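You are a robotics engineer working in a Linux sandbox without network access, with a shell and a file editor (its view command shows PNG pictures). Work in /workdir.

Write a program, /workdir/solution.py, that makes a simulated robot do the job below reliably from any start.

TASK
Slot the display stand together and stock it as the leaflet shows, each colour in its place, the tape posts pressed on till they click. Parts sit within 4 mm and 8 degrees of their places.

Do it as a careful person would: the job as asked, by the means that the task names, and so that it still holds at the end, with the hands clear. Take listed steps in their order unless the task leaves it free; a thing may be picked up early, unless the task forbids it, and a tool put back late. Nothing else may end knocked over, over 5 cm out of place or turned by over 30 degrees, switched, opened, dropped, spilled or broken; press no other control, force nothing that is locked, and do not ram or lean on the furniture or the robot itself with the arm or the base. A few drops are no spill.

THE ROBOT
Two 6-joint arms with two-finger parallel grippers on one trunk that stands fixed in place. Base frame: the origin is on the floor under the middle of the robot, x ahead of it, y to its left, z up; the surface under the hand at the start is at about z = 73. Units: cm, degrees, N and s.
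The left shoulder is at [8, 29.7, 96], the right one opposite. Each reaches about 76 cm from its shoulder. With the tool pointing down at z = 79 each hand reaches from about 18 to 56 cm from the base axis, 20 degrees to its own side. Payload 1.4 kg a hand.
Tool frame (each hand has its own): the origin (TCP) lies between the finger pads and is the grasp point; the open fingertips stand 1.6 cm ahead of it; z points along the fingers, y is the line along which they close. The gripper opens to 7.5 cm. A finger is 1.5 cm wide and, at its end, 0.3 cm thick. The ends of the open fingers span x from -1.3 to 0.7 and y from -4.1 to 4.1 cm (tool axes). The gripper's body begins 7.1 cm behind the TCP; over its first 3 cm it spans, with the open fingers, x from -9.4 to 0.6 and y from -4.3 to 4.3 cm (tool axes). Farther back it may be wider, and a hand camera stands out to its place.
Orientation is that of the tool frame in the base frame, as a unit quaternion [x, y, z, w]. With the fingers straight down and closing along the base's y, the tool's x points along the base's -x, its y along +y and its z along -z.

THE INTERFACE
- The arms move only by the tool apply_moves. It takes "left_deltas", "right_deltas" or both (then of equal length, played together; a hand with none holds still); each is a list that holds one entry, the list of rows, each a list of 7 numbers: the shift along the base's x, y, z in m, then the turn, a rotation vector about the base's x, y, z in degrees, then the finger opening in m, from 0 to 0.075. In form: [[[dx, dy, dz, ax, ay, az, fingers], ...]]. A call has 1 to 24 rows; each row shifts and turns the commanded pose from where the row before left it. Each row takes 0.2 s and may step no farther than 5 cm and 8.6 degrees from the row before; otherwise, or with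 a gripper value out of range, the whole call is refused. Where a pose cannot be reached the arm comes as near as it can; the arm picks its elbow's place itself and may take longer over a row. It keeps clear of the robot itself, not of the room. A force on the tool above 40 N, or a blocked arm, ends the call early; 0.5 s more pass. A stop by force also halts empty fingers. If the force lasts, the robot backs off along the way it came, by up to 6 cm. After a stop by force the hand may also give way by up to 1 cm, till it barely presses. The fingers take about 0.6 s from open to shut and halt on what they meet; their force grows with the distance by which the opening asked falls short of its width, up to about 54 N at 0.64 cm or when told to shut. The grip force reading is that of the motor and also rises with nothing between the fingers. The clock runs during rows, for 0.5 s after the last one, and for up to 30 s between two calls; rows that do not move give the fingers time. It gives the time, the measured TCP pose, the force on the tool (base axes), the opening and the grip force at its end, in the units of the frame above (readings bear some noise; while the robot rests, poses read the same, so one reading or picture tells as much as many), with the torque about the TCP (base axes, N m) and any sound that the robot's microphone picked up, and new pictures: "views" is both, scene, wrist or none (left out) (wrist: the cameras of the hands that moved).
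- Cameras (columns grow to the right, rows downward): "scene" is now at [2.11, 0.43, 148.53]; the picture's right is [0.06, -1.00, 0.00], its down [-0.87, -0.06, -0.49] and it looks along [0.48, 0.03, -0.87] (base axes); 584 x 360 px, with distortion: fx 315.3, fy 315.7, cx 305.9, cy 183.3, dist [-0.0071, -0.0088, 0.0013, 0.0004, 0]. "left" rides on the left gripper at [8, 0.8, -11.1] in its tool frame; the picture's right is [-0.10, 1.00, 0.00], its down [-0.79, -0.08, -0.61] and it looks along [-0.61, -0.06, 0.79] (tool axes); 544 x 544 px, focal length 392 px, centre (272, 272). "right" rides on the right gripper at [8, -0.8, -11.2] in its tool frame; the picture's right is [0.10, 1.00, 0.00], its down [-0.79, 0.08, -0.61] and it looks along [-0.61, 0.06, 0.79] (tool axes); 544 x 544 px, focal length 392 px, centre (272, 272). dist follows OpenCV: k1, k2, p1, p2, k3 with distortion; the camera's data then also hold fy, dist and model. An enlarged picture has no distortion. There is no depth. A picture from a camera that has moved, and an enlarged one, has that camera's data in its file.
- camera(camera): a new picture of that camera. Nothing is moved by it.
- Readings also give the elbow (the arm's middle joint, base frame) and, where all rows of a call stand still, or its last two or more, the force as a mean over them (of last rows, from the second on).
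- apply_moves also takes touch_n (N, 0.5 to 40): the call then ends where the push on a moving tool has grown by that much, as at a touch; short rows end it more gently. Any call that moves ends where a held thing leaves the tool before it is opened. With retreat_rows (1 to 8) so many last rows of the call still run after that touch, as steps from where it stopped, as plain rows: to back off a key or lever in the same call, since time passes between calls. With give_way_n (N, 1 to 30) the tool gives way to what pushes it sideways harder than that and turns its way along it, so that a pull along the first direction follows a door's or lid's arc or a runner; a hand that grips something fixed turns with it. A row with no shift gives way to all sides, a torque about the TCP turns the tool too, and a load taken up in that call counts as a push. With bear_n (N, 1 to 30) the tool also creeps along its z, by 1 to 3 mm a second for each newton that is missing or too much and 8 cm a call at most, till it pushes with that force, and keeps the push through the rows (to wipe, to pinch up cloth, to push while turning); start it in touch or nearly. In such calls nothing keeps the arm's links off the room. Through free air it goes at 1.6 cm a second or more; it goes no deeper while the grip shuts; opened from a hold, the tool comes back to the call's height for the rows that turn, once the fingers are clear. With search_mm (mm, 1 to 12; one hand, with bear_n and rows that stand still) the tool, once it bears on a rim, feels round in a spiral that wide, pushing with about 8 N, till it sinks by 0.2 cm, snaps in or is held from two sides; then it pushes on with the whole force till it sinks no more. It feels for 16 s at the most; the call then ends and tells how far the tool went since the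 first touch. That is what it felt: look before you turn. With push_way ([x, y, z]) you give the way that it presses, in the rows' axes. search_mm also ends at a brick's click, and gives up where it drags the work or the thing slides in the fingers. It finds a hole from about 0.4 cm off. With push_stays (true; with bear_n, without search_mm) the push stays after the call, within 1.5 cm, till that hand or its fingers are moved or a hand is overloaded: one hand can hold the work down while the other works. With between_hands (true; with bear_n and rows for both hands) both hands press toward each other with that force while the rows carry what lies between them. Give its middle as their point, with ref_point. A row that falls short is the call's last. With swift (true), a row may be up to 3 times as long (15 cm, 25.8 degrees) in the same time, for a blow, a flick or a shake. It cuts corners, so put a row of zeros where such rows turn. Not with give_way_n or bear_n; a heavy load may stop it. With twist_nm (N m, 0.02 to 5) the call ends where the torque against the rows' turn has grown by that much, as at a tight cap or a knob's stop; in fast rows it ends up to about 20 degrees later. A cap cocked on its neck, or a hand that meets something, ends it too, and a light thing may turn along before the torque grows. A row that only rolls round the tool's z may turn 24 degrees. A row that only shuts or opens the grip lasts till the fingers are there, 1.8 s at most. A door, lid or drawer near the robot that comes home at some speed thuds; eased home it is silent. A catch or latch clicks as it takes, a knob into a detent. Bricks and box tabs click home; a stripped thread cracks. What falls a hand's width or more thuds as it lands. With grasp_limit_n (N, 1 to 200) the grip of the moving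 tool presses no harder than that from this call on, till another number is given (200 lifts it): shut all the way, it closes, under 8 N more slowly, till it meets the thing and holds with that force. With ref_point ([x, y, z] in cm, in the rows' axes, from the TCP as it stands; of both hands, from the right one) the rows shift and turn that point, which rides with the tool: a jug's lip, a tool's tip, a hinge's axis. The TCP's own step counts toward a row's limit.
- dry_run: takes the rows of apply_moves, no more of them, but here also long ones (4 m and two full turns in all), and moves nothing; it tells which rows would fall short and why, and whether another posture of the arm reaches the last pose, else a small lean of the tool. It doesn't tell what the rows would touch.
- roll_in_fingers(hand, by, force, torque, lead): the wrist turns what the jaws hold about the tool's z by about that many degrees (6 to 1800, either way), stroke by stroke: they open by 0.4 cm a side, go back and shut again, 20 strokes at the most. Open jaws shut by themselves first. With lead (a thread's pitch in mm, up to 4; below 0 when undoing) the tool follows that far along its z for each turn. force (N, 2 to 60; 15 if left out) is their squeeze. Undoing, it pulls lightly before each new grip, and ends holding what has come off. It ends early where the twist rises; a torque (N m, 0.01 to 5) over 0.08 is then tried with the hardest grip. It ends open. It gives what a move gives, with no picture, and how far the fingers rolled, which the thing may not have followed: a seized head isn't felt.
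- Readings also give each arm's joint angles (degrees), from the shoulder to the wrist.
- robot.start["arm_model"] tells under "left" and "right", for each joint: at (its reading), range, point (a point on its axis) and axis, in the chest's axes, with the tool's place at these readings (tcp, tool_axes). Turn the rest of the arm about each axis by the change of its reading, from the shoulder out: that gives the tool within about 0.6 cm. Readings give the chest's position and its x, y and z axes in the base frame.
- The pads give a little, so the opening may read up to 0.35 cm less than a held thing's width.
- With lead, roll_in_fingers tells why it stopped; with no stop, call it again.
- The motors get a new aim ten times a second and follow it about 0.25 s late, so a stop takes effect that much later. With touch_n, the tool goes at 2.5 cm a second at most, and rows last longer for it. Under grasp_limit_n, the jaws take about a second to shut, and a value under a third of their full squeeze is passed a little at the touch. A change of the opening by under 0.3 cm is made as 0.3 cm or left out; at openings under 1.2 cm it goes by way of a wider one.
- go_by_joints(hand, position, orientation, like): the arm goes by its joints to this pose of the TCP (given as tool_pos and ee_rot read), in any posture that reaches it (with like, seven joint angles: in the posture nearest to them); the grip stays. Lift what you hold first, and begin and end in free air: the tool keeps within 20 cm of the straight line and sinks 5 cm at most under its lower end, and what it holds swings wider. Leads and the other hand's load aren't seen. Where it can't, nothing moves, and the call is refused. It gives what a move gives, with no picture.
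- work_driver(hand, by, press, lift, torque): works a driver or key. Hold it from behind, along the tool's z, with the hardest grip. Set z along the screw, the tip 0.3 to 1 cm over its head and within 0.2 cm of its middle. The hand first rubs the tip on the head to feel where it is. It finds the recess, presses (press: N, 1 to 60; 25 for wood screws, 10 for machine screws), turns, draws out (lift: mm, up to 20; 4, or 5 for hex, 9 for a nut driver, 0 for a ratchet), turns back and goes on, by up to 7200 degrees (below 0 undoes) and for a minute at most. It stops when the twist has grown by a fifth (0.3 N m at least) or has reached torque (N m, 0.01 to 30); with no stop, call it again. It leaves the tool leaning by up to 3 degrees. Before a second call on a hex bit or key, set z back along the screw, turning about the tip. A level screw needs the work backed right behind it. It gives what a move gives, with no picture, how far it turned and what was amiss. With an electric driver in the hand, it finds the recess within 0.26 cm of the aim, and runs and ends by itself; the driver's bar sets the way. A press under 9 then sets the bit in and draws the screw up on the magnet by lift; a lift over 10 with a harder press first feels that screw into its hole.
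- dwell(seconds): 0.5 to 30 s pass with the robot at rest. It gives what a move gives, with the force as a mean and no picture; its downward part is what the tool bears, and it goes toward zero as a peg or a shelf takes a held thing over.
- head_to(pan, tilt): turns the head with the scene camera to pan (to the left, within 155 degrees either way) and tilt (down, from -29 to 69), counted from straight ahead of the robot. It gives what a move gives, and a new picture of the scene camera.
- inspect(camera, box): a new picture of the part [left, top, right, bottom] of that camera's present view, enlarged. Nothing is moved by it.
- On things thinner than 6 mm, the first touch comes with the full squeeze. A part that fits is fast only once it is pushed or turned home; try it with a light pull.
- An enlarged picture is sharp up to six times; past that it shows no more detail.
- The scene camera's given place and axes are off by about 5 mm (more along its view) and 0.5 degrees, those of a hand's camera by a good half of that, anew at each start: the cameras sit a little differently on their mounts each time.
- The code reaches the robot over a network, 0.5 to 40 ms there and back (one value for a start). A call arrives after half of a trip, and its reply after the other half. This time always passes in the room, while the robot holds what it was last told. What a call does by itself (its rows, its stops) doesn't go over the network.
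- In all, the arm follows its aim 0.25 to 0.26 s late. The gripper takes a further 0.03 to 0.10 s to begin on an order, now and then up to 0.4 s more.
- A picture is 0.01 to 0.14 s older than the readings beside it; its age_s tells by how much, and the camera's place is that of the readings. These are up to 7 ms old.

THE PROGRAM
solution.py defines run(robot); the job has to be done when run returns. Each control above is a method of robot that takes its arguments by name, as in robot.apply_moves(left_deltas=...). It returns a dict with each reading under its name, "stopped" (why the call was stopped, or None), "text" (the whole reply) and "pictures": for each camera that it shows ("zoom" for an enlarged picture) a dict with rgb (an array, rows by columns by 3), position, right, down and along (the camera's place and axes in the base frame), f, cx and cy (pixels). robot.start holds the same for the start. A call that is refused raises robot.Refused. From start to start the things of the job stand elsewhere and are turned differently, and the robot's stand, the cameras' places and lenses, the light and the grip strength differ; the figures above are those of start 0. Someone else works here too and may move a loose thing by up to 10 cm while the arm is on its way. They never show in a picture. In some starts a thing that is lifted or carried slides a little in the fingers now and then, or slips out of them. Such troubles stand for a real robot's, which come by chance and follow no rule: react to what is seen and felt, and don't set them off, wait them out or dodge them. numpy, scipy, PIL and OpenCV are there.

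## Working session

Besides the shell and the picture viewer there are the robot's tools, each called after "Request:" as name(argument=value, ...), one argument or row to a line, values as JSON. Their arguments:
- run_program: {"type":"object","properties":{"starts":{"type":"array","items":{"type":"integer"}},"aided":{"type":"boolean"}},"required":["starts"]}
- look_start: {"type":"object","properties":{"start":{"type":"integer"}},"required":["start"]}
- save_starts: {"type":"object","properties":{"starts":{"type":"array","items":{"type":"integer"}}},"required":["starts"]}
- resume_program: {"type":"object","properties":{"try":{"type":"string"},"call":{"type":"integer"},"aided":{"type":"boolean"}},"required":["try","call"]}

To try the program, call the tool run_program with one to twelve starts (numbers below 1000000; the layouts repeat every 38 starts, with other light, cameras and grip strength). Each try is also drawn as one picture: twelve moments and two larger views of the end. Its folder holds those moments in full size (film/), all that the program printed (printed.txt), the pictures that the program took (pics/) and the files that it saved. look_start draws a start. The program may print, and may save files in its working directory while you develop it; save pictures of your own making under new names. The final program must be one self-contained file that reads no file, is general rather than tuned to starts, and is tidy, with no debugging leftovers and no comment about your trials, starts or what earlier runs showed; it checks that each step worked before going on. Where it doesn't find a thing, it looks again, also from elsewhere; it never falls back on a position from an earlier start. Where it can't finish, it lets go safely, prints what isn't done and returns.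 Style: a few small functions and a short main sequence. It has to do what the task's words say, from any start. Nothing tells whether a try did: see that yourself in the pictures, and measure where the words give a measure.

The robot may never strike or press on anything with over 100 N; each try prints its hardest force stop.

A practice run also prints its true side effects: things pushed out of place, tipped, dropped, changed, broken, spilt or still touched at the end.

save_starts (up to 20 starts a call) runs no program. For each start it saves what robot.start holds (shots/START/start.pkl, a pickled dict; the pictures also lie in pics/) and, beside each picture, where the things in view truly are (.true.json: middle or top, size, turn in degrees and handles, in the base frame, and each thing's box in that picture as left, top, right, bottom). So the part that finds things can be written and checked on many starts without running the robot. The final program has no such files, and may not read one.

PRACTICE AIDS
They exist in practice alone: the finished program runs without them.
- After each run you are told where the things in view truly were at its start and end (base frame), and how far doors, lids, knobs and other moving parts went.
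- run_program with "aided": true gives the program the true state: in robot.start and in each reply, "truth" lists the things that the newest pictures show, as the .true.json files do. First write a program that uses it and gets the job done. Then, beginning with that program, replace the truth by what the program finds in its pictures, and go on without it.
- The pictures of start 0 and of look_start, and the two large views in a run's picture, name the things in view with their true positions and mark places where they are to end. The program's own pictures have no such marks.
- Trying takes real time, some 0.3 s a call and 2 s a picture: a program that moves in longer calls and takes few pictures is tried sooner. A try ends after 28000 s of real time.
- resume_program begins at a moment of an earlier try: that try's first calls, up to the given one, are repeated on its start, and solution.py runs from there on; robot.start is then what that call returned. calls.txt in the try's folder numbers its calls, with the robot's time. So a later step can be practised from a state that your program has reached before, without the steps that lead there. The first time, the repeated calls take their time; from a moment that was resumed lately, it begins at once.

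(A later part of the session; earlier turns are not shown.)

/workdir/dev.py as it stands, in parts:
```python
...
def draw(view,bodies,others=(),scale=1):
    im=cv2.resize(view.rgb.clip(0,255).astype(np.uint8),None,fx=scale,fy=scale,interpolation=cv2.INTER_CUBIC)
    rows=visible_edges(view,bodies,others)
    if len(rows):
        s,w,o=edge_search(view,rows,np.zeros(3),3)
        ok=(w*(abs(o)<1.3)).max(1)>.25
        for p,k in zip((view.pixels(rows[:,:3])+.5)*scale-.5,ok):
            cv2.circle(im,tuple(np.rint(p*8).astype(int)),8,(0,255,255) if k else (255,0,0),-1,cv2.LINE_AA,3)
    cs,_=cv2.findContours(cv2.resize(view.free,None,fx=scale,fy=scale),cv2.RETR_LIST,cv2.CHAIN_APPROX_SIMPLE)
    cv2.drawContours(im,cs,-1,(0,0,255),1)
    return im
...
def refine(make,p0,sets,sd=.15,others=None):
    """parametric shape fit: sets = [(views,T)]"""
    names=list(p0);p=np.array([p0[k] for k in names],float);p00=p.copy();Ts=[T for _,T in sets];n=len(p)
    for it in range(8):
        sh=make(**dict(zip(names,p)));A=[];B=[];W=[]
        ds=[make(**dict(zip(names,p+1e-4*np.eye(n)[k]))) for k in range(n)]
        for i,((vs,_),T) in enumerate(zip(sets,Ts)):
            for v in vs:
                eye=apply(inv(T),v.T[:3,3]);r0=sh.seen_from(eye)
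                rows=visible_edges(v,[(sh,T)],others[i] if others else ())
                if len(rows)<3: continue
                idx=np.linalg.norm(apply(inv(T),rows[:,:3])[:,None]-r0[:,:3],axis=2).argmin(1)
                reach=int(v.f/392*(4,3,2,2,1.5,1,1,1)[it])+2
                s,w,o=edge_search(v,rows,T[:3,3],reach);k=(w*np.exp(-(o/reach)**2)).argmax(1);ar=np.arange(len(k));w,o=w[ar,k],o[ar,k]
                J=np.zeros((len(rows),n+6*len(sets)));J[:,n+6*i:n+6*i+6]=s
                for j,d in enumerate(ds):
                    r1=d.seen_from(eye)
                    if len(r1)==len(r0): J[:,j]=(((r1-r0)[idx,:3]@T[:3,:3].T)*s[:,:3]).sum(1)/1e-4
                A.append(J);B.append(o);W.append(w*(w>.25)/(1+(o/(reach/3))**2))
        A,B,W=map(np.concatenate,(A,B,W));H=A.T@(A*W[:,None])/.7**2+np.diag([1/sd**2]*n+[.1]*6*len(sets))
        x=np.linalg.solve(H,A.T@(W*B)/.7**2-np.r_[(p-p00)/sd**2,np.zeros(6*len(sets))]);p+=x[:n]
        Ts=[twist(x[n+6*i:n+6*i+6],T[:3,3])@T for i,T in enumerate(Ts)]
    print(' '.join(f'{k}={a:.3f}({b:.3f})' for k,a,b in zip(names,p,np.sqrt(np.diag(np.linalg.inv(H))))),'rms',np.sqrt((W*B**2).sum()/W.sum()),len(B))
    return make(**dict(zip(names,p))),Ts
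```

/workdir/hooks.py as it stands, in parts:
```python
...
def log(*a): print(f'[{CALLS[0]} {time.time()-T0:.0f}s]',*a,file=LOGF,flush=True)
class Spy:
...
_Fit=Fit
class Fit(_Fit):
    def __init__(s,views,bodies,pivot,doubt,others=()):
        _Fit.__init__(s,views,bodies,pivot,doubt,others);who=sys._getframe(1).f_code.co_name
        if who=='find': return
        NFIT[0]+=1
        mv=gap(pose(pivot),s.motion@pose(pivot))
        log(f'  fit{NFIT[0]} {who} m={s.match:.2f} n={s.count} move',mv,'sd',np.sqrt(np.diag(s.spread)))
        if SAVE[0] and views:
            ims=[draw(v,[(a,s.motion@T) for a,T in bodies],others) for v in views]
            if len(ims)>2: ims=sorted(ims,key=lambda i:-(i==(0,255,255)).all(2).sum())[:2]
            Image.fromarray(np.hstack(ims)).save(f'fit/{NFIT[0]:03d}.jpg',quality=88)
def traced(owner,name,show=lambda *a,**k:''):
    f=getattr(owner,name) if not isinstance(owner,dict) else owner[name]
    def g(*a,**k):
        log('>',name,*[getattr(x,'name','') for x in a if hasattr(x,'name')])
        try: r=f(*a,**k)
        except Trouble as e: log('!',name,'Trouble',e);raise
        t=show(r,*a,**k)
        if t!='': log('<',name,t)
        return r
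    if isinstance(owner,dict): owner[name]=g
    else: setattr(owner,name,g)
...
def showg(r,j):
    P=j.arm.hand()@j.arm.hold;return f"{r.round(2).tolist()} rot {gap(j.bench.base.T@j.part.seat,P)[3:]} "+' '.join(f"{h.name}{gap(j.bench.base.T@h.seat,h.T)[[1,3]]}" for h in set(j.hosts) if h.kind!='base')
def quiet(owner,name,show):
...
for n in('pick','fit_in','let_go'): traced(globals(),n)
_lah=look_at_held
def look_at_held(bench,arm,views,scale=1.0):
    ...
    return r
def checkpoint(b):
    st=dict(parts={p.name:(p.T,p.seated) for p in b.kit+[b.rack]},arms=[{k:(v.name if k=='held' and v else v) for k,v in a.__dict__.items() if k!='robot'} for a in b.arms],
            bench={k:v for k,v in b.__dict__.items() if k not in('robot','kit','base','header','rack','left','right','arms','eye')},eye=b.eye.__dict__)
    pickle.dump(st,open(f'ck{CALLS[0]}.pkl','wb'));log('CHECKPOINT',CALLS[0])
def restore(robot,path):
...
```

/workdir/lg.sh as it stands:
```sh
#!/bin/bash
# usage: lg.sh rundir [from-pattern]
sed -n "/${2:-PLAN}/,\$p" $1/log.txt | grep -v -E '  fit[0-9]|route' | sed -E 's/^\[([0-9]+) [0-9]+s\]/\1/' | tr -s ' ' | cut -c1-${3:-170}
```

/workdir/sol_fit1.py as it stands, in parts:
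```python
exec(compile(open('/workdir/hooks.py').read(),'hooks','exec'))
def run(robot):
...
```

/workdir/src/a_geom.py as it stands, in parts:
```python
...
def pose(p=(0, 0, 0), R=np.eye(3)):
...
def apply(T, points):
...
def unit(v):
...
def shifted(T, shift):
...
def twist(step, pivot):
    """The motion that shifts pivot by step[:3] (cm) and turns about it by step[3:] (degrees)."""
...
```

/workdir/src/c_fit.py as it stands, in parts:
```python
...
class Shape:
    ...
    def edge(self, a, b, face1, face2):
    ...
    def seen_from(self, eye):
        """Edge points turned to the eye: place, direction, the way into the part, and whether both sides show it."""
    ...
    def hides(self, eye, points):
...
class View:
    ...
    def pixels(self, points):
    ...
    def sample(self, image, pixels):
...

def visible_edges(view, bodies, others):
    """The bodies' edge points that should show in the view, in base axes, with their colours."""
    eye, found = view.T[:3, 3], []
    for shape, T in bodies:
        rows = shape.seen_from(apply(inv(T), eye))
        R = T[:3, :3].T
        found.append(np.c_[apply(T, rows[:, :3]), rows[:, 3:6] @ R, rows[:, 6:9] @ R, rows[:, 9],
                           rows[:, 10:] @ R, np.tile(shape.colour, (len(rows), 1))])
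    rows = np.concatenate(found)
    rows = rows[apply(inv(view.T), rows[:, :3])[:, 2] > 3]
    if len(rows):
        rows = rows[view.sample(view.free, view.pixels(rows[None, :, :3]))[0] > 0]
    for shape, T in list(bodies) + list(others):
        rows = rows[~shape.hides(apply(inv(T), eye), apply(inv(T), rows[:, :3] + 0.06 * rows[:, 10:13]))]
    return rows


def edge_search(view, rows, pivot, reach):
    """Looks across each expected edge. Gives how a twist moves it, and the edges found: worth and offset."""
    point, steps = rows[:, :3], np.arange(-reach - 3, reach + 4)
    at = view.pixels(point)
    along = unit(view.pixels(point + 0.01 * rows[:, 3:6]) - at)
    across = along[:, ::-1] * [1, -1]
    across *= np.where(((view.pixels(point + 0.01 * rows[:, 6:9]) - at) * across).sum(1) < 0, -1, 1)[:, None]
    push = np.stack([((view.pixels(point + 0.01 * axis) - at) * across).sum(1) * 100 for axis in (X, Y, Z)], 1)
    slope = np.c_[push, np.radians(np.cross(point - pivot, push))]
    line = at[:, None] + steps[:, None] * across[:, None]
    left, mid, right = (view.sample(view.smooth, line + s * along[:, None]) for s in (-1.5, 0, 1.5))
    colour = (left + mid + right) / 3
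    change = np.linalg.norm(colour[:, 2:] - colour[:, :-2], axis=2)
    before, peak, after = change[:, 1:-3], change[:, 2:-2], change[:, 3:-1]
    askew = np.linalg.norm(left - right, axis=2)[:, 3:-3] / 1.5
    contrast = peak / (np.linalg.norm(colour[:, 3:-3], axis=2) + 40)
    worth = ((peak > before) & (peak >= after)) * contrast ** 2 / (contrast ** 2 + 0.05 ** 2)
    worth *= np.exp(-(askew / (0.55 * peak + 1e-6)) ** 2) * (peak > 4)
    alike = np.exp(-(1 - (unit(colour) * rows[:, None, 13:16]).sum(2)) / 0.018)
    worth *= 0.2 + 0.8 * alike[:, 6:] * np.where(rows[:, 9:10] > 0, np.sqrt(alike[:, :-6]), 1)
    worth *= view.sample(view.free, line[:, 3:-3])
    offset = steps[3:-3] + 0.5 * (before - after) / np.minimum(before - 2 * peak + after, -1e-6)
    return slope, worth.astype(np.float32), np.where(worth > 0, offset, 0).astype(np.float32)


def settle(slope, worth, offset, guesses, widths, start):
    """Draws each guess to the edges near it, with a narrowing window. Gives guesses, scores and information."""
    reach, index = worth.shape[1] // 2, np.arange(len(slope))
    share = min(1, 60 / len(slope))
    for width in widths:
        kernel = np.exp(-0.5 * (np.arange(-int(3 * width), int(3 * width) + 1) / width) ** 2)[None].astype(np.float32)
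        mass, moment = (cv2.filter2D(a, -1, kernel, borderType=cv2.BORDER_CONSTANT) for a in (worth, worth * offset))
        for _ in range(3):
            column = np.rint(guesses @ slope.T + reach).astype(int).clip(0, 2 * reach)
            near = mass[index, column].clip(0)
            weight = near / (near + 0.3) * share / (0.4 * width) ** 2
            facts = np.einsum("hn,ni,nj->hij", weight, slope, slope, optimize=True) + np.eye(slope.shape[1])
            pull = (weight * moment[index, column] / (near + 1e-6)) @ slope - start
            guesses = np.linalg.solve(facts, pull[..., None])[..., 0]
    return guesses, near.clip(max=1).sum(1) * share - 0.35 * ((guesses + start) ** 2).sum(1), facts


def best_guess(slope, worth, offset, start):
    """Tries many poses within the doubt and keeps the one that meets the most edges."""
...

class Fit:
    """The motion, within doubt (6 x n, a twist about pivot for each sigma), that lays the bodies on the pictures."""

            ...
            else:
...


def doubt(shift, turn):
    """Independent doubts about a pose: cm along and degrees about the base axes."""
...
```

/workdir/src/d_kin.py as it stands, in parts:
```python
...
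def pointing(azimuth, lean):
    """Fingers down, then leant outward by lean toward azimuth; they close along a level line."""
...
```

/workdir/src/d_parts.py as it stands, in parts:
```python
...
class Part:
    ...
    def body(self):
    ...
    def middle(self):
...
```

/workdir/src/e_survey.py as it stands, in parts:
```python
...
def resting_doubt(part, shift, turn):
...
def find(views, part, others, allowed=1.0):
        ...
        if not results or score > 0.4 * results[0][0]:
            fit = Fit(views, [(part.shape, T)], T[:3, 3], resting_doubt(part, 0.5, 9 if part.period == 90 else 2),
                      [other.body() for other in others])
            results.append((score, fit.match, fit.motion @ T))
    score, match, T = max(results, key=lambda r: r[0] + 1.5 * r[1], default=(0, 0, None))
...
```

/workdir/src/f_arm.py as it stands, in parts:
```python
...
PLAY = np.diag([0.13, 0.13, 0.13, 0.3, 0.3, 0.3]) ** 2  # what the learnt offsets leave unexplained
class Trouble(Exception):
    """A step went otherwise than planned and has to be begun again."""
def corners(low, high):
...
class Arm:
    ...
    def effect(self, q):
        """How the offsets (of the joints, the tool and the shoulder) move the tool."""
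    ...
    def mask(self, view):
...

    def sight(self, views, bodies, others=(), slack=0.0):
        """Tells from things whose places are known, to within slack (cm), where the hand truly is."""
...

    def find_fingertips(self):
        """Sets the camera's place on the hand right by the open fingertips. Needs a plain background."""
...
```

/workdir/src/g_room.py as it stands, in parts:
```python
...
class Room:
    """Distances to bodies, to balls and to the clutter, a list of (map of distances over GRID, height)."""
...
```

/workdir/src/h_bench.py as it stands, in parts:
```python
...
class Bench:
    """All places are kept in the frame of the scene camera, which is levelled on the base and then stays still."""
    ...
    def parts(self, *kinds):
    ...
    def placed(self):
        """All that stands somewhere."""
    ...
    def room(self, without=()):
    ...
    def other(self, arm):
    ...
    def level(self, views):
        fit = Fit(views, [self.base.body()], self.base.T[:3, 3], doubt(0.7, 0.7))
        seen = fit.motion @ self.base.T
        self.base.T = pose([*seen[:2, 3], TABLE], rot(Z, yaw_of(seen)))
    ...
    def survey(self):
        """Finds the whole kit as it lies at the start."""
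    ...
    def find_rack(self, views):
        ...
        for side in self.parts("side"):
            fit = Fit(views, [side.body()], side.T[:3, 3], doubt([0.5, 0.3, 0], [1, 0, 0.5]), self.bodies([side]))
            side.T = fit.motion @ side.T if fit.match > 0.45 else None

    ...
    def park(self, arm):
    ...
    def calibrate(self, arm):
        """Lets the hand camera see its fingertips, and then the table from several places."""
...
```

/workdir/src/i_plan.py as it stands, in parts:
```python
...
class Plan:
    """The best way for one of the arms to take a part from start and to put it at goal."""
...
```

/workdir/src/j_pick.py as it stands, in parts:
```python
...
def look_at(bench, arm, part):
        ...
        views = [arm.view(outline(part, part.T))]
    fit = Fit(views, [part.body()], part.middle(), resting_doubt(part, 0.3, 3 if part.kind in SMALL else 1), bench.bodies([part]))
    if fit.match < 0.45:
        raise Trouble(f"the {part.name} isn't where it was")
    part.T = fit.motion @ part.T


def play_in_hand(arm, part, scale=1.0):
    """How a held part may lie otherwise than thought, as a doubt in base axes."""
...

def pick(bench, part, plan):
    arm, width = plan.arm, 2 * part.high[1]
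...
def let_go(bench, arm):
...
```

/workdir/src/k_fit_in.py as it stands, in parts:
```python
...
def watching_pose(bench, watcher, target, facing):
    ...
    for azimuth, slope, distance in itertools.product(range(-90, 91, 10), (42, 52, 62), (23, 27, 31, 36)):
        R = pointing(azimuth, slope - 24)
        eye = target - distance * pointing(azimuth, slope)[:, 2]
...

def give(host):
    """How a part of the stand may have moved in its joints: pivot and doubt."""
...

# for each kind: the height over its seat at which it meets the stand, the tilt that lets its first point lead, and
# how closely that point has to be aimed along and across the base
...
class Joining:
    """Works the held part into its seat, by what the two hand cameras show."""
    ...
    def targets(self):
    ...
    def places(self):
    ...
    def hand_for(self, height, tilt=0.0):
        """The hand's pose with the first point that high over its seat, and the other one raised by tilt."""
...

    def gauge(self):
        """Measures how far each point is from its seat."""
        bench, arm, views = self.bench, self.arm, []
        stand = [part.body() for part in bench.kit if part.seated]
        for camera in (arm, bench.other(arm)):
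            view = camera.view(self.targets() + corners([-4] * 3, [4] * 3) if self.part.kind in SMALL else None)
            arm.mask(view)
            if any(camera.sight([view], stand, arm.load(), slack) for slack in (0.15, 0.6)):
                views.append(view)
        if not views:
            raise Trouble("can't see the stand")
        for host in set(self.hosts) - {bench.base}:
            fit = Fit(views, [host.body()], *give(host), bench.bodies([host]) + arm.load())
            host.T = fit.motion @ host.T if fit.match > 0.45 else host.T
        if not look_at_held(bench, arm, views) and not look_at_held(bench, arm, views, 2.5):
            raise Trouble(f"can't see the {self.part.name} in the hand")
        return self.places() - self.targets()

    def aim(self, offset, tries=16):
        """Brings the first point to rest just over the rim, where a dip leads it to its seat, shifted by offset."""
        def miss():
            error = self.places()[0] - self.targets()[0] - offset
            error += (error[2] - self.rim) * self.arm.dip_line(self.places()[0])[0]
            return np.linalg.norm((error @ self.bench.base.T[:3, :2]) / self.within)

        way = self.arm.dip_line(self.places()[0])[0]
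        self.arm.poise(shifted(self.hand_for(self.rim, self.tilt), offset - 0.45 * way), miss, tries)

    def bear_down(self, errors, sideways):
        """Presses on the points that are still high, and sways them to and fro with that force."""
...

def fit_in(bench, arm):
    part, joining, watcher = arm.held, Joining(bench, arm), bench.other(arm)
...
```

View /tmp/a.png

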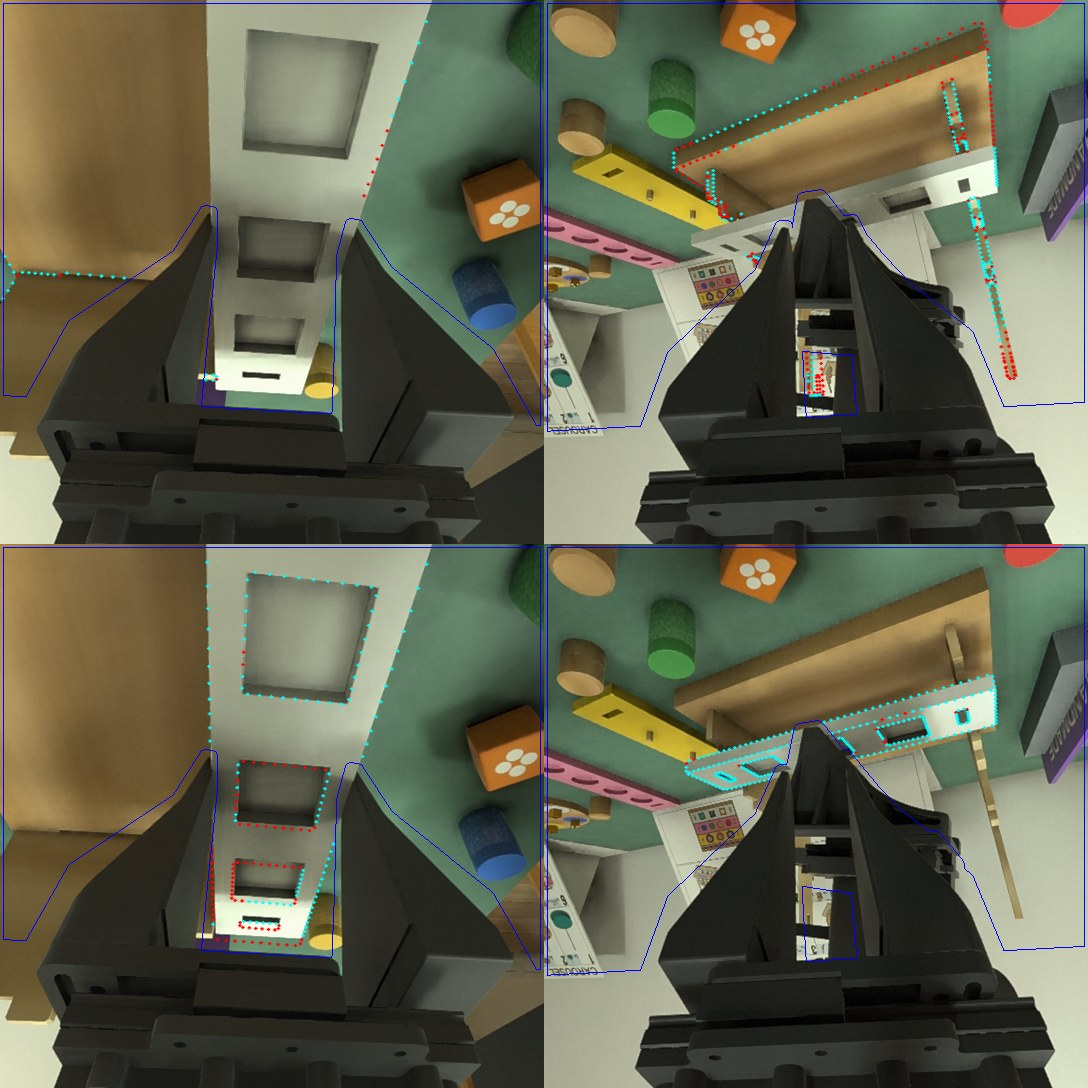

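```bash
cd /workdir; python3 - <<'E'
p='/workdir/src/c_fit.py';s=open(p).read()
old=s[s.index('def visible_edges'):s.index('def edge_search')]
new='''def visible_edges(view, bodies, others):
    """The bodies' edge points that should show in the view, in base axes, with their colours and bodies' numbers."""
    eye, found = view.T[:3, 3], []
    for number, (shape, T) in enumerate(bodies):
        rows = shape.seen_from(apply(inv(T), eye))
        R = T[:3, :3].T
        found.append(np.c_[apply(T, rows[:, :3]), rows[:, 3:6] @ R, rows[:, 6:9] @ R, rows[:, 9],
                           rows[:, 10:] @ R, np.tile([*shape.colour, number], (len(rows), 1))])
    rows = np.concatenate(found)
    rows = rows[apply(inv(view.T), rows[:, :3])[:, 2] > 3]
    if len(rows):
        rows = rows[view.sample(view.free, view.pixels(rows[None, :, :3]))[0] > 0]
    for shape, T in list(bodies) + list(others):
        rows = rows[~shape.hides(apply(inv(T), eye), apply(inv(T), rows[:, :3] + 0.06 * rows[:, 10:13]))]
    return rows


def edge_normals(view, rows):
    """Each edge point's pixel, the ways along and across the edge, and the pixels across for a cm along each axis."""
    point = rows[:, :3]
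    at = view.pixels(point)
    along = unit(view.pixels(point + 0.01 * rows[:, 3:6]) - at)
    across = along[:, ::-1] * [1, -1]
    across *= np.where(((view.pixels(point + 0.01 * rows[:, 6:9]) - at) * across).sum(1) < 0, -1, 1)[:, None]
    push = np.stack([((view.pixels(point + 0.01 * axis) - at) * across).sum(1) * 100 for axis in (X, Y, Z)], 1)
    return at, along, across, push


'''
s=s.replace(old,new)
old=s[s.index('def edge_search'):s.index('    line = at[:, None]')]
s=s.replace(old,'''def edge_search(view, rows, reach):
    """Looks across each expected edge. Gives, for each pixel of the way, the worth and the offset of an edge there."""
    at, along, across, _ = edge_normals(view, rows)
    steps = np.arange(-reach - 3, reach + 4)
''')
s=s.replace("    return slope, worth.astype(np.float32), np.where","    return worth.astype(np.float32), np.where")
s=s.replace("    share = min(1, 60 / len(slope))\n","    share = min(1, 12 * max(slope.shape[1], 5) / len(slope))\n")
s=s.replace('''            facts = np.einsum("hn,ni,nj->hij", weight, slope, slope, optimize=True) + np.eye(slope.shape[1])''','''            facts = (weight[:, None] * slope.T) @ slope + np.eye(slope.shape[1])''')
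old=s[s.index('class Fit:'):s.index('def doubt(')]
new='''class Play:
    """A way in which things may lie otherwise than thought: doubt holds a twist about pivot for each sigma."""

    def __init__(self, pivot, doubt, motion=np.eye(4)):
        self.pivot, self.doubt, self.spread = pivot, doubt, doubt @ doubt.T
        self.state = np.linalg.lstsq(doubt, gap(pose(pivot), motion @ pose(pivot)), rcond=None)[0]

    def motion(self):
        return twist(self.doubt @ self.state, self.pivot)

    def slope(self, points, push):
        return np.c_[push, np.radians(np.cross(points - self.pivot, push))] @ self.doubt


def moved(T, plays):
    for play in plays:
        T = play.motion() @ T
    return T


class Fit:
    """Sets the plays so that the bodies, as (shape, pose, plays), lie on the views, as (view, pose, plays)."""

    def __init__(self, views, bodies, plays, others=()):
        self.views, self.bodies, self.plays, self.others = views, bodies, plays, others
        self.hits, self.owners = np.zeros(0, bool), np.zeros(0, int)
        for first in (True, False):
            for play in plays:
                self.search(play, first)
        for reach, widths in ((10, (2.0, 1.2)), (6, (1.0,)), (6, (1.0,))):
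            self.refine(reach, widths)

    def expected(self):
        """For each view, the edges that should show in it, and the pixels by which each play moves them."""
        bodies = [(shape, moved(T, plays)) for shape, T, plays in self.bodies]
        for view, T, camera in self.views:
            view.T = moved(T, camera)
            rows = visible_edges(view, bodies, self.others)
            if len(rows) > 3:
                push, owner = edge_normals(view, rows)[3], rows[:, -1].astype(int)
                signs = [np.array([(play in plays) - (play in camera) for _, _, plays in self.bodies]) for play in self.plays]
                yield view, rows, [play.slope(rows[:, :3], push) * sign[owner, None] for play, sign in zip(self.plays, signs)]

    def search(self, play, first):
        """Searches one play widely; the first time by those edges only that the later plays move less."""
        number, seen = self.plays.index(play), []
        for view, rows, slopes in self.expected():
            sizes = [np.linalg.norm(slope, axis=1) for slope in slopes[number:None if first else number + 1]]
            use = sizes[0] > 0.8 * np.max(sizes, 0)
            if use.any():
                seen.append((view, rows[use], slopes[number][use]))
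        if sum(len(rows) for _, rows, _ in seen) >= 12:
            slope = np.concatenate([slope for _, _, slope in seen])
            reach = int(np.clip(np.percentile(np.linalg.norm(slope, axis=1), 85) * (3 if first else 1.5), 10, 110))
            worth, offset = map(np.concatenate, zip(*(edge_search(view, rows, reach) for view, rows, _ in seen)))
            play.state = play.state + best_guess(slope, worth, offset, play.state)

    def refine(self, reach, widths):
        found = [(np.hstack(slopes), *edge_search(view, rows, reach), rows[:, -1]) for view, rows, slopes in self.expected()]
        if found:
            slope, worth, offset, self.owners = map(np.concatenate, zip(*found))
            state = np.concatenate([play.state for play in self.plays])
            step, _, facts = settle(slope, worth, offset, 0 * state[None], widths, state)
            self.hits = (worth * (abs(offset - (slope @ step[0])[:, None]) < 1.3)).max(1) > 0.25
            ends, spread = np.cumsum([len(play.state) for play in self.plays]), np.linalg.inv(facts[0])
            for play, end in zip(self.plays, ends):
                own = slice(end - len(play.state), end)
                play.state, play.spread = play.state + step[0, own], play.doubt @ spread[own, own] @ play.doubt.T

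    def match(self, *numbers):
        """The share of the expected edges that were found, of these bodies or of all."""
        hits = self.hits[np.isin(self.owners, numbers)] if numbers else self.hits
        return hits.sum() / max(len(hits), 20)


def locate(views, bodies, pivot, doubt, others=()):
    """Lays bodies that move as one on the views. Gives their play and how well they match."""
    play = Play(pivot, doubt)
    fit = Fit([(view, view.T, []) for view in views], [(shape, T, [play]) for shape, T in bodies], [play], others)
    return play, fit.match()


'''
s=s.replace(old,new)
open(p,'w').write(s)

def sub(p,a,b):
    s=open(p).read();assert a in s,(p,a);open(p,'w').write(s.replace(a,b))
sub('src/e_survey.py','''            fit = Fit(views, [(part.shape, T)], T[:3, 3], resting_doubt(part, 0.5, 9 if part.period == 90 else 2),
                      [other.body() for other in others])
            results.append((score, fit.match, fit.motion @ T))''','''            play, match = locate(views, [(part.shape, T)], T[:3, 3], resting_doubt(part, 0.5, 9 if part.period == 90 else 2),
                                 [other.body() for other in others])
            results.append((score, match, play.motion() @ T))''')
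sub('src/h_bench.py','''        fit = Fit(views, [self.base.body()], self.base.T[:3, 3], doubt(0.7, 0.7))
        seen = fit.motion @ self.base.T''','''        seen = locate(views, [self.base.body()], self.base.T[:3, 3], doubt(0.7, 0.7))[0].motion() @ self.base.T''')
sub('src/h_bench.py','''            fit = Fit(views, [side.body()], side.T[:3, 3], doubt([0.5, 0.3, 0], [1, 0, 0.5]), self.bodies([side]))
            side.T = fit.motion @ side.T if fit.match > 0.45 else None''','''            play, match = locate(views, [side.body()], side.T[:3, 3], doubt([0.5, 0.3, 0], [1, 0, 0.5]), self.bodies([side]))
            side.T = play.motion() @ side.T if match > 0.45 else None''')
s=open('src/f_arm.py').read()
old=s[s.index('    def sight(self'):s.index('    def find_fingertips')]
s=s.replace(old,'''    def doubt(self, slack=0.0):
        """How far the hand may be from where the readings put it, against things known to within slack (cm)."""
        A = self.effect(self.q)
        return 1.3 * np.linalg.cholesky(A @ self.unsure @ A.T + PLAY + np.diag(slack * np.repeat([1, 2], 3)) ** 2)

    def sight(self, views, bodies):
        """Tells from things whose places are known where the hand truly is, and learns the offsets from it."""
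        T, A = self.hand(), self.effect(self.q)
        play, match = locate(views, bodies, T[:3, 3], self.doubt())
        if match < 0.45:
            return False
        true, self.local = inv(play.motion()) @ T, np.eye(4)
        gain = self.unsure @ A.T @ np.linalg.inv(A @ self.unsure @ A.T + PLAY + play.spread)
        self.offsets = self.offsets + gain @ gap(self.hand(), true)
        self.unsure = self.unsure - gain @ A @ self.unsure + 0.02 ** 2 * np.eye(15)
        self.local = inv(self.hand()) @ true
        for view in views:
            view.T = true @ self.mount
        return True

''')
open('src/f_arm.py','w').write(s)
sub('src/j_pick.py','''    fit = Fit(views, [part.body()], part.middle(), resting_doubt(part, 0.3, 3 if part.kind in SMALL else 1), bench.bodies([part]))
    if fit.match < 0.45:
        raise Trouble(f"the {part.name} isn't where it was")
    part.T = fit.motion @ part.T''','''    turn = 3 if part.kind in SMALL else 1
    play, match = locate(views, [part.body()], part.middle(), resting_doubt(part, 0.3, turn), bench.bodies([part]))
    if match < 0.45:
        raise Trouble(f"the {part.name} isn't where it was")
    part.T = play.motion() @ part.T''')
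s=open('src/j_pick.py').read()
s=s.replace(s[s.index('def play_in_hand'):s.index('def pick(')],'')
open('src/j_pick.py','w').write(s)

s=open('src/k_fit_in.py').read()
s=s.replace("R = pointing(azimuth, slope - 24)","R = pointing(azimuth, slope - 17)")
s=s.replace(s[s.index('def give(host)'):s.index('# for each kind')],'''def stand_in_play(bench):
    """The stand's parts as bodies for a fit, each with the plays that its joints leave it."""
    bodies, axes = {}, np.kron(np.eye(2), bench.base.T[:3, :3])
    for part in bench.parts("base", "side", "shelf", "post"):
        if part.seated:
            T, plays = bench.base.T @ part.seat, []
            if part.kind == "side":
                plays = [Play(apply(T, 0.6 * Z), axes @ doubt([0.06, 0.03, 0.02], [2, 0, 0.15]), part.T @ inv(T))]
            if part.kind == "shelf":
                sigma = doubt([0.07, 0.04 * part.seat[2, 3], 0.04], [0.15, 0.4, 0.3])
                plays = [Play(T[:3, 3], axes @ sigma, part.T @ inv(T))]
            if part.kind == "post":
                plays = bodies[bench.kit[5]][2]
            bodies[part] = (part.shape, T, plays)
    return bodies


''')
old=s[s.index('    def gauge(self)'):s.index('    def aim(self')]
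s=s.replace(old,'''    def gauge(self):
        """Measures how far each point is from its seat."""
        arm, part, cameras, views = self.arm, self.part, (self.bench.other(self.arm), self.arm), []
        for camera in cameras:
            views.append(camera.view(self.targets() + corners([-4] * 3, [4] * 3) if part.kind in SMALL else None))
            arm.mask(views[-1])
        read = [camera.hand() @ inv(camera.local) for camera in cameras]
        for scale in (1, 3):
            stand = stand_in_play(self.bench)
            hands = [Play(T[:3, 3], camera.doubt(0.2 * scale), camera.hand() @ inv(T)) for camera, T in zip(cameras, read)]
            sigma = doubt(np.array([0.15, 0.05, 0.15]) * scale, np.array([0.5, 1.5, 0.5]) * scale)
            hold = Play(read[1][:3, 3], np.kron(np.eye(2), read[1][:3, :3]) @ sigma)
            joints = [plays[0] for host, (_, _, plays) in stand.items() if host.kind in ("side", "shelf")]
            fit = Fit([(view, T @ camera.mount, [hand]) for view, T, camera, hand in zip(views, read, cameras, hands)],
                      [(part.shape, read[1] @ arm.hold, [hold, hands[1]])] + list(stand.values()),
                      [hands[0], *joints, hands[1], hold], [other.body() for other in self.bench.placed() if other not in stand])
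            if min(fit.match(0), fit.match(*range(1, len(stand) + 1))) > 0.55:
                break
        else:
            raise Trouble(f"can't see the {part.name} over the stand")
        for camera, T, hand in zip(cameras, read, hands):
            camera.local = inv(T) @ hand.motion() @ T
        for host, (_, T, plays) in stand.items():
            host.T = moved(T, plays)
        arm.hold = inv(read[1]) @ hold.motion() @ read[1] @ arm.hold
        return self.places() - self.targets()

''')
open('src/k_fit_in.py','w').write(s)

s=open('dev.py').read()
s=s.replace("s,w,o=edge_search(view,rows,np.zeros(3),3)","w,o=edge_search(view,rows,3)")
s=s.replace("s,w,o=edge_search(v,rows,T[:3,3],reach);","w,o=edge_search(v,rows,reach);s=Play(T[:3,3],np.eye(6)).slope(rows[:,:3],edge_normals(v,rows)[3]);")
open('dev.py','w').write(s)
s=open('hooks.py').read()
old=s[s.index('class Fit(_Fit)'):s.index('def traced')]
s=s.replace(old,'''class Fit(_Fit):
    def __init__(s,views,bodies,plays,others=()):
        t=time.time();_Fit.__init__(s,views,bodies,plays,others);who=sys._getframe(1).f_code.co_name
        if who=='locate': who=sys._getframe(2).f_code.co_name
        if who=='find': return
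        NFIT[0]+=1;LAST['fit']=NFIT[0],s
        log(f'  fit{NFIT[0]} {who} {time.time()-t:.1f}s m={s.match():.2f} m0={s.match(0):.2f} n={len(s.hits)}',*[p.doubt@p.state for p in plays])
        if SAVE[0] and views:
            ims=[draw(v,[(a,moved(T,p)) for a,T,p in bodies],others) for v,_,_ in views]
            if len(ims)>2: ims=sorted(ims,key=lambda i:-(i==(0,255,255)).all(2).sum())[:2]
            Image.fromarray(np.hstack(ims)).save(f'fit/{NFIT[0]:03d}.jpg',quality=88)
        if who=='gauge' and os.path.exists('/workdir/KEEP'):
            j=sys._getframe(1).f_locals['self']
            pickle.dump(([{k:(x.clip(0,255).astype(np.uint8) if k=='rgb' else x) for k,x in v.__dict__.items() if k!='smooth'} for v,_,_ in views],j.part.name,moved(*bodies[0][1:]),{p.name:p.T for p in j.bench.placed()}),open(f'fit/{NFIT[0]:03d}.pkl','wb'))
''')
s=s.replace(s[s.index('_lah=look_at_held'):s.index('def checkpoint')],'')
s=s.replace('''return f"{r.round(2).tolist()} rot''','''return f"#{LAST['fit'][0]} m{LAST['fit'][1].match():.2f} {r.round(2).tolist()} rot''')
open('hooks.py','w').write(s)
E
grep -n "class Joining" -A75 src/k_fit_in.py | sed -n '44,80p'; tail -3 runs/029_start22/calls.txt; sed -n '120,124p' runs/029_start22/calls.txt | cut -c1-200
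```

```text
97-        for host, (_, T, plays) in stand.items():
98-            host.T = moved(T, plays)
99-        arm.hold = inv(read[1]) @ hold.motion() @ read[1] @ arm.hold
100-        return self.places() - self.targets()
101-
102-    def aim(self, offset, tries=16):
103-        """Brings the first point to rest just over the rim, where a dip leads it to its seat, shifted by offset."""
104-        def miss():
105-            error = self.places()[0] - self.targets()[0] - offset
106-            error += (error[2] - self.rim) * self.arm.dip_line(self.places()[0])[0]
107-            return np.linalg.norm((error @ self.bench.base.T[:3, :2]) / self.within)
108-
109-        way = self.arm.dip_line(self.places()[0])[0]
110-        self.arm.poise(shifted(self.hand_for(self.rim, self.tilt), offset - 0.45 * way), miss, tries)
111-
112-    def bear_down(self, errors, sideways):
113-        """Presses on the points that are still high, and sways them to and fro with that force."""
114-        high = self.places()[errors[:, 2] > errors[:, 2].max() - 0.25]
115-        angles = np.radians(np.arange(0, 1080, 45) if sideways else [])
116-        sway = [[(point, self.bench.base.T[:3, :3] @ [np.sin(a * 2 / 3) * 0.8, np.sin(a), 0] * sideways / len(high))
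117-                 for point in high] for a in angles]
118-        heights = (errors[:, 2] - 0.4).clip(0)
119-        length = np.linalg.norm(self.targets()[-1] - self.targets()[0]) + 1e-6
120-        T = self.hand_for(heights[0], np.degrees((heights[-1] - heights[0]) / length))
121-        self.arm.push(T, [(point, -2.5 * Z / len(high)) for point in high], sway=sway)
122-
123-    def work_in(self):
124-        """Bears down for as long as the part sinks, and sways it where it sticks."""
125-        errors, sideways = self.gauge(), 0.0
126-        while sideways < 2.7 and np.linalg.norm(errors[0, :2]) < 0.6:
127-            self.bear_down(errors, sideways)
128-            before, errors = errors, self.gauge()
129-            if errors[:, 2].max() < 0.18:
350 567.5 s apply_moves
351 567.5 s camera
352 567.6 s camera
120 189.6 s apply_moves
121 190.9 s apply_moves
122 195.7 s apply_moves
123 201.0 s apply_moves
124 201.9 s apply_moves
```

```bash
cd /workdir; python3 - <<'E'
s=open('src/k_fit_in.py').read()
old=s[s.index('    def bear_down(self'):s.index('def fit_in')]
s=s.replace(old,'''    def bear_down(self, errors, sideways):
        """Presses on the points that are still high, and sways them to and fro with that force."""
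        outside = errors[:, 2] > self.rim - 0.25
        heights = np.where(outside, errors[:, 2] - 0.5, np.maximum(errors[:, 2] - 1.3, -0.7 * errors[:, 2].clip(0, 0.4)))
        heights = heights.clip(heights.max() - 0.8)
        length = np.linalg.norm(self.targets()[-1] - self.targets()[0]) + 1e-6
        T = self.hand_for(heights[0], np.degrees((heights[-1] - heights[0]) / length))
        if not outside[0]:
            misses = (self.targets() - apply(T @ self.arm.hold, self.points)) * [1, 1, 0]
            T = shifted(T, misses[-1] if outside[-1] else misses.mean(0))
        high = self.places()[errors[:, 2] > errors[:, 2].max() - 0.25]
        angles = np.radians(np.arange(0, 1080, 45) if sideways else [])
        sway = [[(point, self.bench.base.T[:3, :3] @ [np.sin(a * 2 / 3) * 0.8, np.sin(a), 0] * sideways / len(high))
                 for point in high] for a in angles]
        self.arm.push(T, [(point, -(2.5 if outside.any() else 3.5) * Z / len(high)) for point in high], sway=sway)

    def work_in(self):
        """Bears down for as long as the part sinks, and sways it where it sticks."""
        errors, sideways = self.gauge(), 0.0
        while sideways < 2.7 and np.linalg.norm(errors[:, :2], axis=1).min() < 0.45:
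            self.bear_down(errors, sideways)
            before, errors = errors, self.gauge()
            if errors[:, 2].max() < (0.3 if sideways else 0.18):
                return True
            sideways = 0.0 if errors[:, 2].sum() < before[:, 2].sum() - 0.25 else max(1.4, sideways + 0.6)
        return False


''')
open('src/k_fit_in.py','w').write(s)
E
cat > solution.py <<'E'
exec(compile(open('/workdir/hooks.py').read(),'hooks','exec'))
def run(robot):
    if os.path.exists('/workdir/RESUME'): b=restore(Spy(robot),open('/workdir/RESUME').read().strip())
    else:
        b=Bench(Spy(robot));log('survey',b.survey())
        for a in b.arms: log('cal',b.calibrate(a),a.offsets,a.mount[:3,3])
    for part in b.kit[1:6]:
        if part.seated: continue
        checkpoint(b)
        S=b.base.T@part.seat
        plan=Plan(b.arms,part,part.T,S,b.room(),Room(b.bodies([part])+[(part.shape,S)],b.clutter));a=plan.arm
        log('PLAN',part.name,a.name,plan.worth,np.degrees(np.arccos(-plan.grasp[2,2])))
        pick(b,part,plan);log('width',a.width)
        fit_in(b,a);let_go(b,a);part.seated=True
    checkpoint(b)
E
echo /workdir/runs/029_start22/ck122.pkl > RESUME
```

```text
(no output)
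```

Request:
resume_program(
  try="029_start22",
  call=122,
)

```text
start 22: the program crashed; ended at 326 s after 78 calls; force stops 0; side effects: none; picture: runs/030_start22/film.png
truly, at the start (base frame, cm): stand base middle [46.5, 4.5, 73.9], turned -90.0 degrees; stepped side middle [55.7, 32.4, 83.5], turned -96.0 degrees; stepped side middle [55.2, 27.4, 83.5], turned -96.0 degrees; header sign middle [54.2, 22.5, 76.4], turned -6.0 degrees; stand shelf middle [46.2, -21.0, 73.5], turned 0.0 degrees; stand shelf middle [46.0, -28.7, 73.5], turned -4.0 degrees; stand shelf middle [44.9, -13.0, 74.0], turned 2.0 degrees; washi tape roll middle [29.4, -18.5, 73.7], turned 8.0 degrees; flower stamp middle [28.7, 5.8, 74.2], turned -146.0 degrees; washi tape roll middle [25.7, -33.5, 73.7], turned -145.0 degrees; flower stamp middle [25.9, 32.2, 74.2], turned 21.0 degrees; washi tape roll middle [23.4, -8.3, 73.7], turned 138.0 degrees; flower stamp middle [27.9, 24.8, 74.2], turned 130.0 degrees; glitter jar middle [32.3, 18.3, 74.9], turned -28.0 degrees; glitter jar middle [35.2, 23.4, 74.9], turned 103.0 degrees; glitter jar middle [30.5, -1.7, 74.9], turned -176.0 degrees
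truly, at the end (base frame, cm): stand base middle [46.5, 4.5, 73.9], turned -90.0 degrees; stepped side middle [47.1, 14.0, 83.5], turned -90.0 degrees; stepped side middle [47.1, -5.0, 83.5], turned -90.0 degrees; header sign middle [54.2, 22.5, 76.4], turned -5.0 degrees; stand shelf middle [40.5, 4.5, 78.0], turned 90.0 degrees; stand shelf middle [45.8, 4.5, 81.5], turned 90.0 degrees; stand shelf middle [44.9, -13.0, 74.0], turned 2.0 degrees; washi tape roll middle [29.4, -18.5, 73.7], turned 8.0 degrees; flower stamp middle [28.7, 5.8, 74.2], turned -146.0 degrees; flower stamp middle [25.9, 32.2, 74.2], turned 21.0 degrees; washi tape roll middle [23.4, -8.3, 73.7], turned 138.0 degrees; flower stamp middle [27.9, 24.8, 74.2], turned 130.0 degrees; glitter jar middle [32.3, 18.3, 74.9], turned -28.0 degrees; glitter jar middle [35.2, 23.4, 74.9], turned 103.0 degrees; glitter jar middle [30.5, -1.7, 74.9], turned -176.0 degrees; glitter jar middle [26.5, 12.5, 74.9], turned 144.0 degrees
Traceback (most recent call last):
  File "solution.py", line 13, in run
    pick(b,part,plan);log('width',a.width)
    ~~~~^^^^^^^^^^^^^
  File "hooks", line 38, in g
  File "/workdir/src/j_pick.py", line 29, in pick
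    bench.park(bench.other(arm))
    ~~~~~~~~~~^^^^^^^^^^^^^^^^^^
  File "/workdir/src/h_bench.py", line 115, in park
    self.travel(arm, arm.home())
    ~~~~~~~~~~~^^^^^^^^^^^^^^^^^
  File "/workdir/src/h_bench.py", line 109, in travel
    raise Trouble("no free way")
<run_path>.Trouble: no free way
```

```bash
cd /workdir; ./lg.sh runs/030_start22 | head -60; grep -E "route" runs/030_start22/log.txt | tail -4;  grep gauge runs/030_start22/log.txt | grep fit | head -2
```

```text
122 PLAN white shelf right 0.48448802715433953 10.000000000000012
122 > pick white shelf
133 width 4.91
133 > fit_in right
139 < gauge 2 #3 m0.87 [[-0.08, -0.23, 2.6], [-0.15, -0.52, 2.16]] rot [-1.3 0.61 0.21] left side[-0.03 -2.01] right side[0.01 2.65]
142 < aim 2 [[0.16, 0.2, 1.45], [0.14, -0.09, 1.83]]
144 < gauge 2 #4 m0.88 [[0.21, -0.12, 1.4], [0.23, -0.46, 1.78]] rot [ 1.18 0.08 -0.01] left side[-0.04 -3.16] right side[0.03 2.75]
146 < aim 2 [[0.2, 0.14, 1.44], [0.19, -0.21, 1.88]]
149 < gauge 2 #5 m0.90 [[-0.02, -0.03, 0.75], [0.04, -0.38, 1.01]] rot [ 0.77 0.48 -0.2 ] left side[-0.04 -3.14] right side[0.03 2.78]
150 < bear_down 1 F=0.0 [[-0.06, -0.05, 0.32], [0.03, -0.39, 0.59]]
152 < gauge 2 #6 m0.88 [[-0.06, 0.02, 0.07], [0.04, -0.34, 1.02]] rot [ 2.87 0.48 -0.16] left side[-0.04 -3.2 ] right side[0.03 2.73]
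153 < bear_down 1 F=0.0 [[-0.07, 0.05, 0.16], [-0.0, -0.3, 0.88]]
155 < gauge 2 #7 m0.90 [[-0.04, 0.04, 0.05], [0.04, -0.3, 1.01]] rot [ 2.92 0.1 -0.04] left side[-0.04 -3.4 ] right side[0.02 2.03]
157 < bear_down 2 F=1.4 [[-0.03, 0.07, -0.06], [0.01, -0.24, 0.27]]
159 < gauge 2 #8 m0.88 [[-0.02, -0.01, 0.04], [-0.01, -0.05, 0.03]] rot [-0. 0. 0.16] left side[-0.01 0.63] right side[0.02 1.62]
159 > let_go right
162 CHECKPOINT 162
162 PLAN pink shelf right 0.415653077062101 25.000000000000004
162 > pick pink shelf
175 width 4.94
175 > fit_in right
182 < gauge 2 #11 m0.93 [[0.13, -0.62, 2.44], [0.19, -0.64, 1.96]] rot [-1.49 0.4 -0.19] left side[-0.01 -0.07] right side[-0.01 0.04]
185 < aim 2 [[0.14, -0.05, 1.25], [0.14, -0.07, 1.65]]
187 < gauge 2 #12 m0.94 [[0.1, -0.12, 1.06], [0.21, -0.14, 1.32]] rot [ 0.75 -0.16 -0.26] left side[0. 0.11] right side[-0.01 0.13]
191 < aim 4 [[0.09, 0.03, 1.32], [0.09, 0.01, 1.64]]
194 < gauge 2 #13 m0.94 [[-0.03, -0.04, 0.72], [-0.05, -0.06, 0.92]] rot [0.56 0.67 0.07] left side[-0.01 0.06] right side[-0. 0.19]
195 < bear_down 1 F=0.0 [[0.03, 0.1, -0.34], [0.06, 0.08, 0.23]]
197 < gauge 2 #14 m0.93 [[-0.01, -0.02, -0.0], [-0.02, -0.02, 0.02]] rot [ 0.05 -0.08 0.06] left side[-0.01 -1.07] right side[-0.03 -1.21]
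197 > let_go right
200 CHECKPOINT 200
200 PLAN yellow shelf left 0.3140710697226268 45.0
200 > pick yellow shelf
200 ! pick Trouble no free way
[164 113s]   route right [[30.0, -5.0, 91.0], [45.0, -29.0, 78.0]] short -0.1 0.2s
[175 120s]   route right [[38.0, -29.0, 83.0], [35.0, -6.0, 95.0], [46.0, 4.0, 86.0]] short -0.0 0.7s
[178 124s]   route left [[33.0, 8.0, 94.0]] short -0.0 0.0s
[200 143s]   route right [[35.0, -5.0, 89.0], [15.0, -54.0, 98.0]] short 2.9 0.3s
[139 92s]   fit3 gauge 0.3s m=0.87 m0=0.97 n=901 [ 0.11 -0.   -0.05  0.54  0.19 -0.19] [ 0.03 -0.01  0.01  2.65  0.    0.04] [ 0.03 -0.01  0.01 -2.01 -0.   -0.07] [ 0.22 -0.08 -0.23 -0.67  0.21 -0.16] [-0.12 -0.06 -0.02  0.08 -0.01  0.19]
[144 97s]   fit4 gauge 0.3s m=0.88 m0=0.97 n=895 [ 0.12  0.02 -0.12  0.46 -0.1  -0.16] [ 0.06 -0.    0.01  2.75  0.   -0.  ] [ 0.05 -0.01  0.01 -3.16 -0.01 -0.07] [ 0.32 -0.37 -0.29 -0.66  0.2  -0.22] [-0.   -0.    0.   -0.   -0.   -0.01]
```

```bash
cd /workdir
python3 - <<'E'
s=open('src/k_fit_in.py').read()
s=s.replace('''    def work_in(self):
''','''    def press_till_click(self):
        for force in (7, 12, 17, 22, 27, 32):
            reply = self.arm.push(self.arm.hand(), [(self.places()[0], -force * Z)])
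            if "click" in reply["text"]:
                return True
        return False

    def work_in(self):
''')
s=s.replace('''            if errors[:, 2].max() < (0.3''','''            if self.part.kind == "post" and errors[0, 2] < self.rim - 0.2:
                return self.press_till_click()
            if errors[:, 2].max() < (0.3''')
open('src/k_fit_in.py','w').write(s)
E
cat > solution.py <<'E'
exec(compile(open('/workdir/hooks.py').read(),'hooks','exec'))
def run(robot):
    if os.path.exists('/workdir/RESUME'): b=restore(Spy(robot),open('/workdir/RESUME').read().strip())
    else:
        b=Bench(Spy(robot));log('survey',b.survey())
        for a in b.arms: log('cal',b.calibrate(a),a.offsets,a.mount[:3,3])
    b.park(b.left)
    for part in b.kit[1:]:
        if part.seated: continue
        checkpoint(b)
        S=b.base.T@part.seat
        plan=Plan(b.arms,part,part.T,S,b.room(),Room(b.bodies([part])+[(part.shape,S)],b.clutter));a=plan.arm
        log('PLAN',part.name,a.name,plan.worth,np.degrees(np.arccos(-plan.grasp[2,2])))
        pick(b,part,plan);log('width',a.width)
        fit_in(b,a);b.park(b.other(a));let_go(b,a);part.seated=True
    checkpoint(b)
E
echo /workdir/runs/030_start22/ck200.pkl > RESUME; head -3 runs/030_start22/calls.txt; tail -2 runs/030_start22/calls.txt
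```

```text
1 1.9 s go_by_joints
2 3.8 s go_by_joints
3 4.8 s head_to
199 324.0 s apply_moves
200 326.2 s apply_moves
```

Request:
resume_program(
  try="030_start22",
  call=200,
)

```text
start 22: the program crashed; ended at 481 s after 86 calls; force stops 0; side effects: fs post0 is still touched; picture: runs/031_start22/film.png
truly, at the start (base frame, cm): stand base middle [46.5, 4.5, 73.9], turned -90.0 degrees; stepped side middle [55.7, 32.4, 83.5], turned -96.0 degrees; stepped side middle [55.2, 27.4, 83.5], turned -96.0 degrees; header sign middle [54.2, 22.5, 76.4], turned -6.0 degrees; stand shelf middle [46.2, -21.0, 73.5], turned 0.0 degrees; stand shelf middle [46.0, -28.7, 73.5], turned -4.0 degrees; stand shelf middle [44.9, -13.0, 74.0], turned 2.0 degrees; washi tape roll middle [29.4, -18.5, 73.7], turned 8.0 degrees; flower stamp middle [28.7, 5.8, 74.2], turned -146.0 degrees; washi tape roll middle [25.7, -33.5, 73.7], turned -145.0 degrees; flower stamp middle [25.9, 32.2, 74.2], turned 21.0 degrees; washi tape roll middle [23.4, -8.3, 73.7], turned 138.0 degrees; flower stamp middle [27.9, 24.8, 74.2], turned 130.0 degrees; glitter jar middle [32.3, 18.3, 74.9], turned -28.0 degrees; glitter jar middle [35.2, 23.4, 74.9], turned 103.0 degrees; glitter jar middle [30.5, -1.7, 74.9], turned -176.0 degrees
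truly, at the end (base frame, cm): stand base middle [46.5, 4.5, 73.9], turned -90.0 degrees; stepped side middle [47.1, 13.9, 83.5], turned -90.0 degrees; stepped side middle [47.1, -5.1, 83.5], turned -90.0 degrees; header sign middle [54.2, 22.5, 76.4], turned -5.0 degrees; stand shelf middle [40.5, 4.4, 78.0], turned 90.0 degrees; stand shelf middle [45.9, 4.4, 81.5], turned 90.0 degrees; stand shelf middle [51.2, 4.4, 85.5], turned -90.0 degrees; washi tape roll middle [29.4, -18.5, 73.7], turned 8.0 degrees; flower stamp middle [28.7, 5.8, 74.2], turned -146.0 degrees; washi tape roll middle [25.7, -33.5, 73.7], turned -145.0 degrees; flower stamp middle [25.9, 32.2, 74.2], turned 21.0 degrees; washi tape roll middle [23.4, -8.3, 73.7], turned 138.0 degrees; flower stamp middle [27.9, 24.8, 74.2], turned 130.0 degrees; glitter jar middle [32.3, 18.3, 74.9], turned -28.0 degrees; glitter jar middle [35.2, 23.4, 74.9], turned 103.0 degrees; glitter jar middle [30.5, -1.7, 74.9], turned -176.0 degrees
Traceback (most recent call last):
  File "solution.py", line 15, in run
    fit_in(b,a);b.park(b.other(a));let_go(b,a);part.seated=True
    ~~~~~~^^^^^
  File "hooks", line 38, in g
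  File "/workdir/src/k_fit_in.py", line 162, in fit_in
    if joining.work_in():
       ~~~~~~~~~~~~~~~^^
  File "/workdir/src/k_fit_in.py", line 142, in work_in
    return self.press_till_click()
           ~~~~~~~~~~~~~~~~~~~~~^^
  File "/workdir/src/k_fit_in.py", line 130, in press_till_click
    reply = self.arm.push(self.arm.hand(), [(self.places()[0], -force * Z)])
  File "/workdir/src/f_arm.py", line 124, in push
    return self.play(np.clip([q + lag + self.bend(q, load) for q, load in steps], LOWEST, HIGHEST))
           ~~~~~~~~~^^^^^^^^^^^^^^^^^^^^^^^^^^^^^^^^^^^^^^^^^^^^^^^^^^^^^^^^^^^^^^^^^^^^^^^^^^^^^^^
  File "/workdir/src/f_arm.py", line 94, in play
    self.after(reply)
    ~~~~~~~~~~^^^^^^^
  File "/workdir/src/f_arm.py", line 101, in after
    raise Trouble(reply["stopped"] or "out of reach")
<run_path>.Trouble: stopped in row 5 (left hand): the arm was blocked; the commanded pose is now the measured one
```

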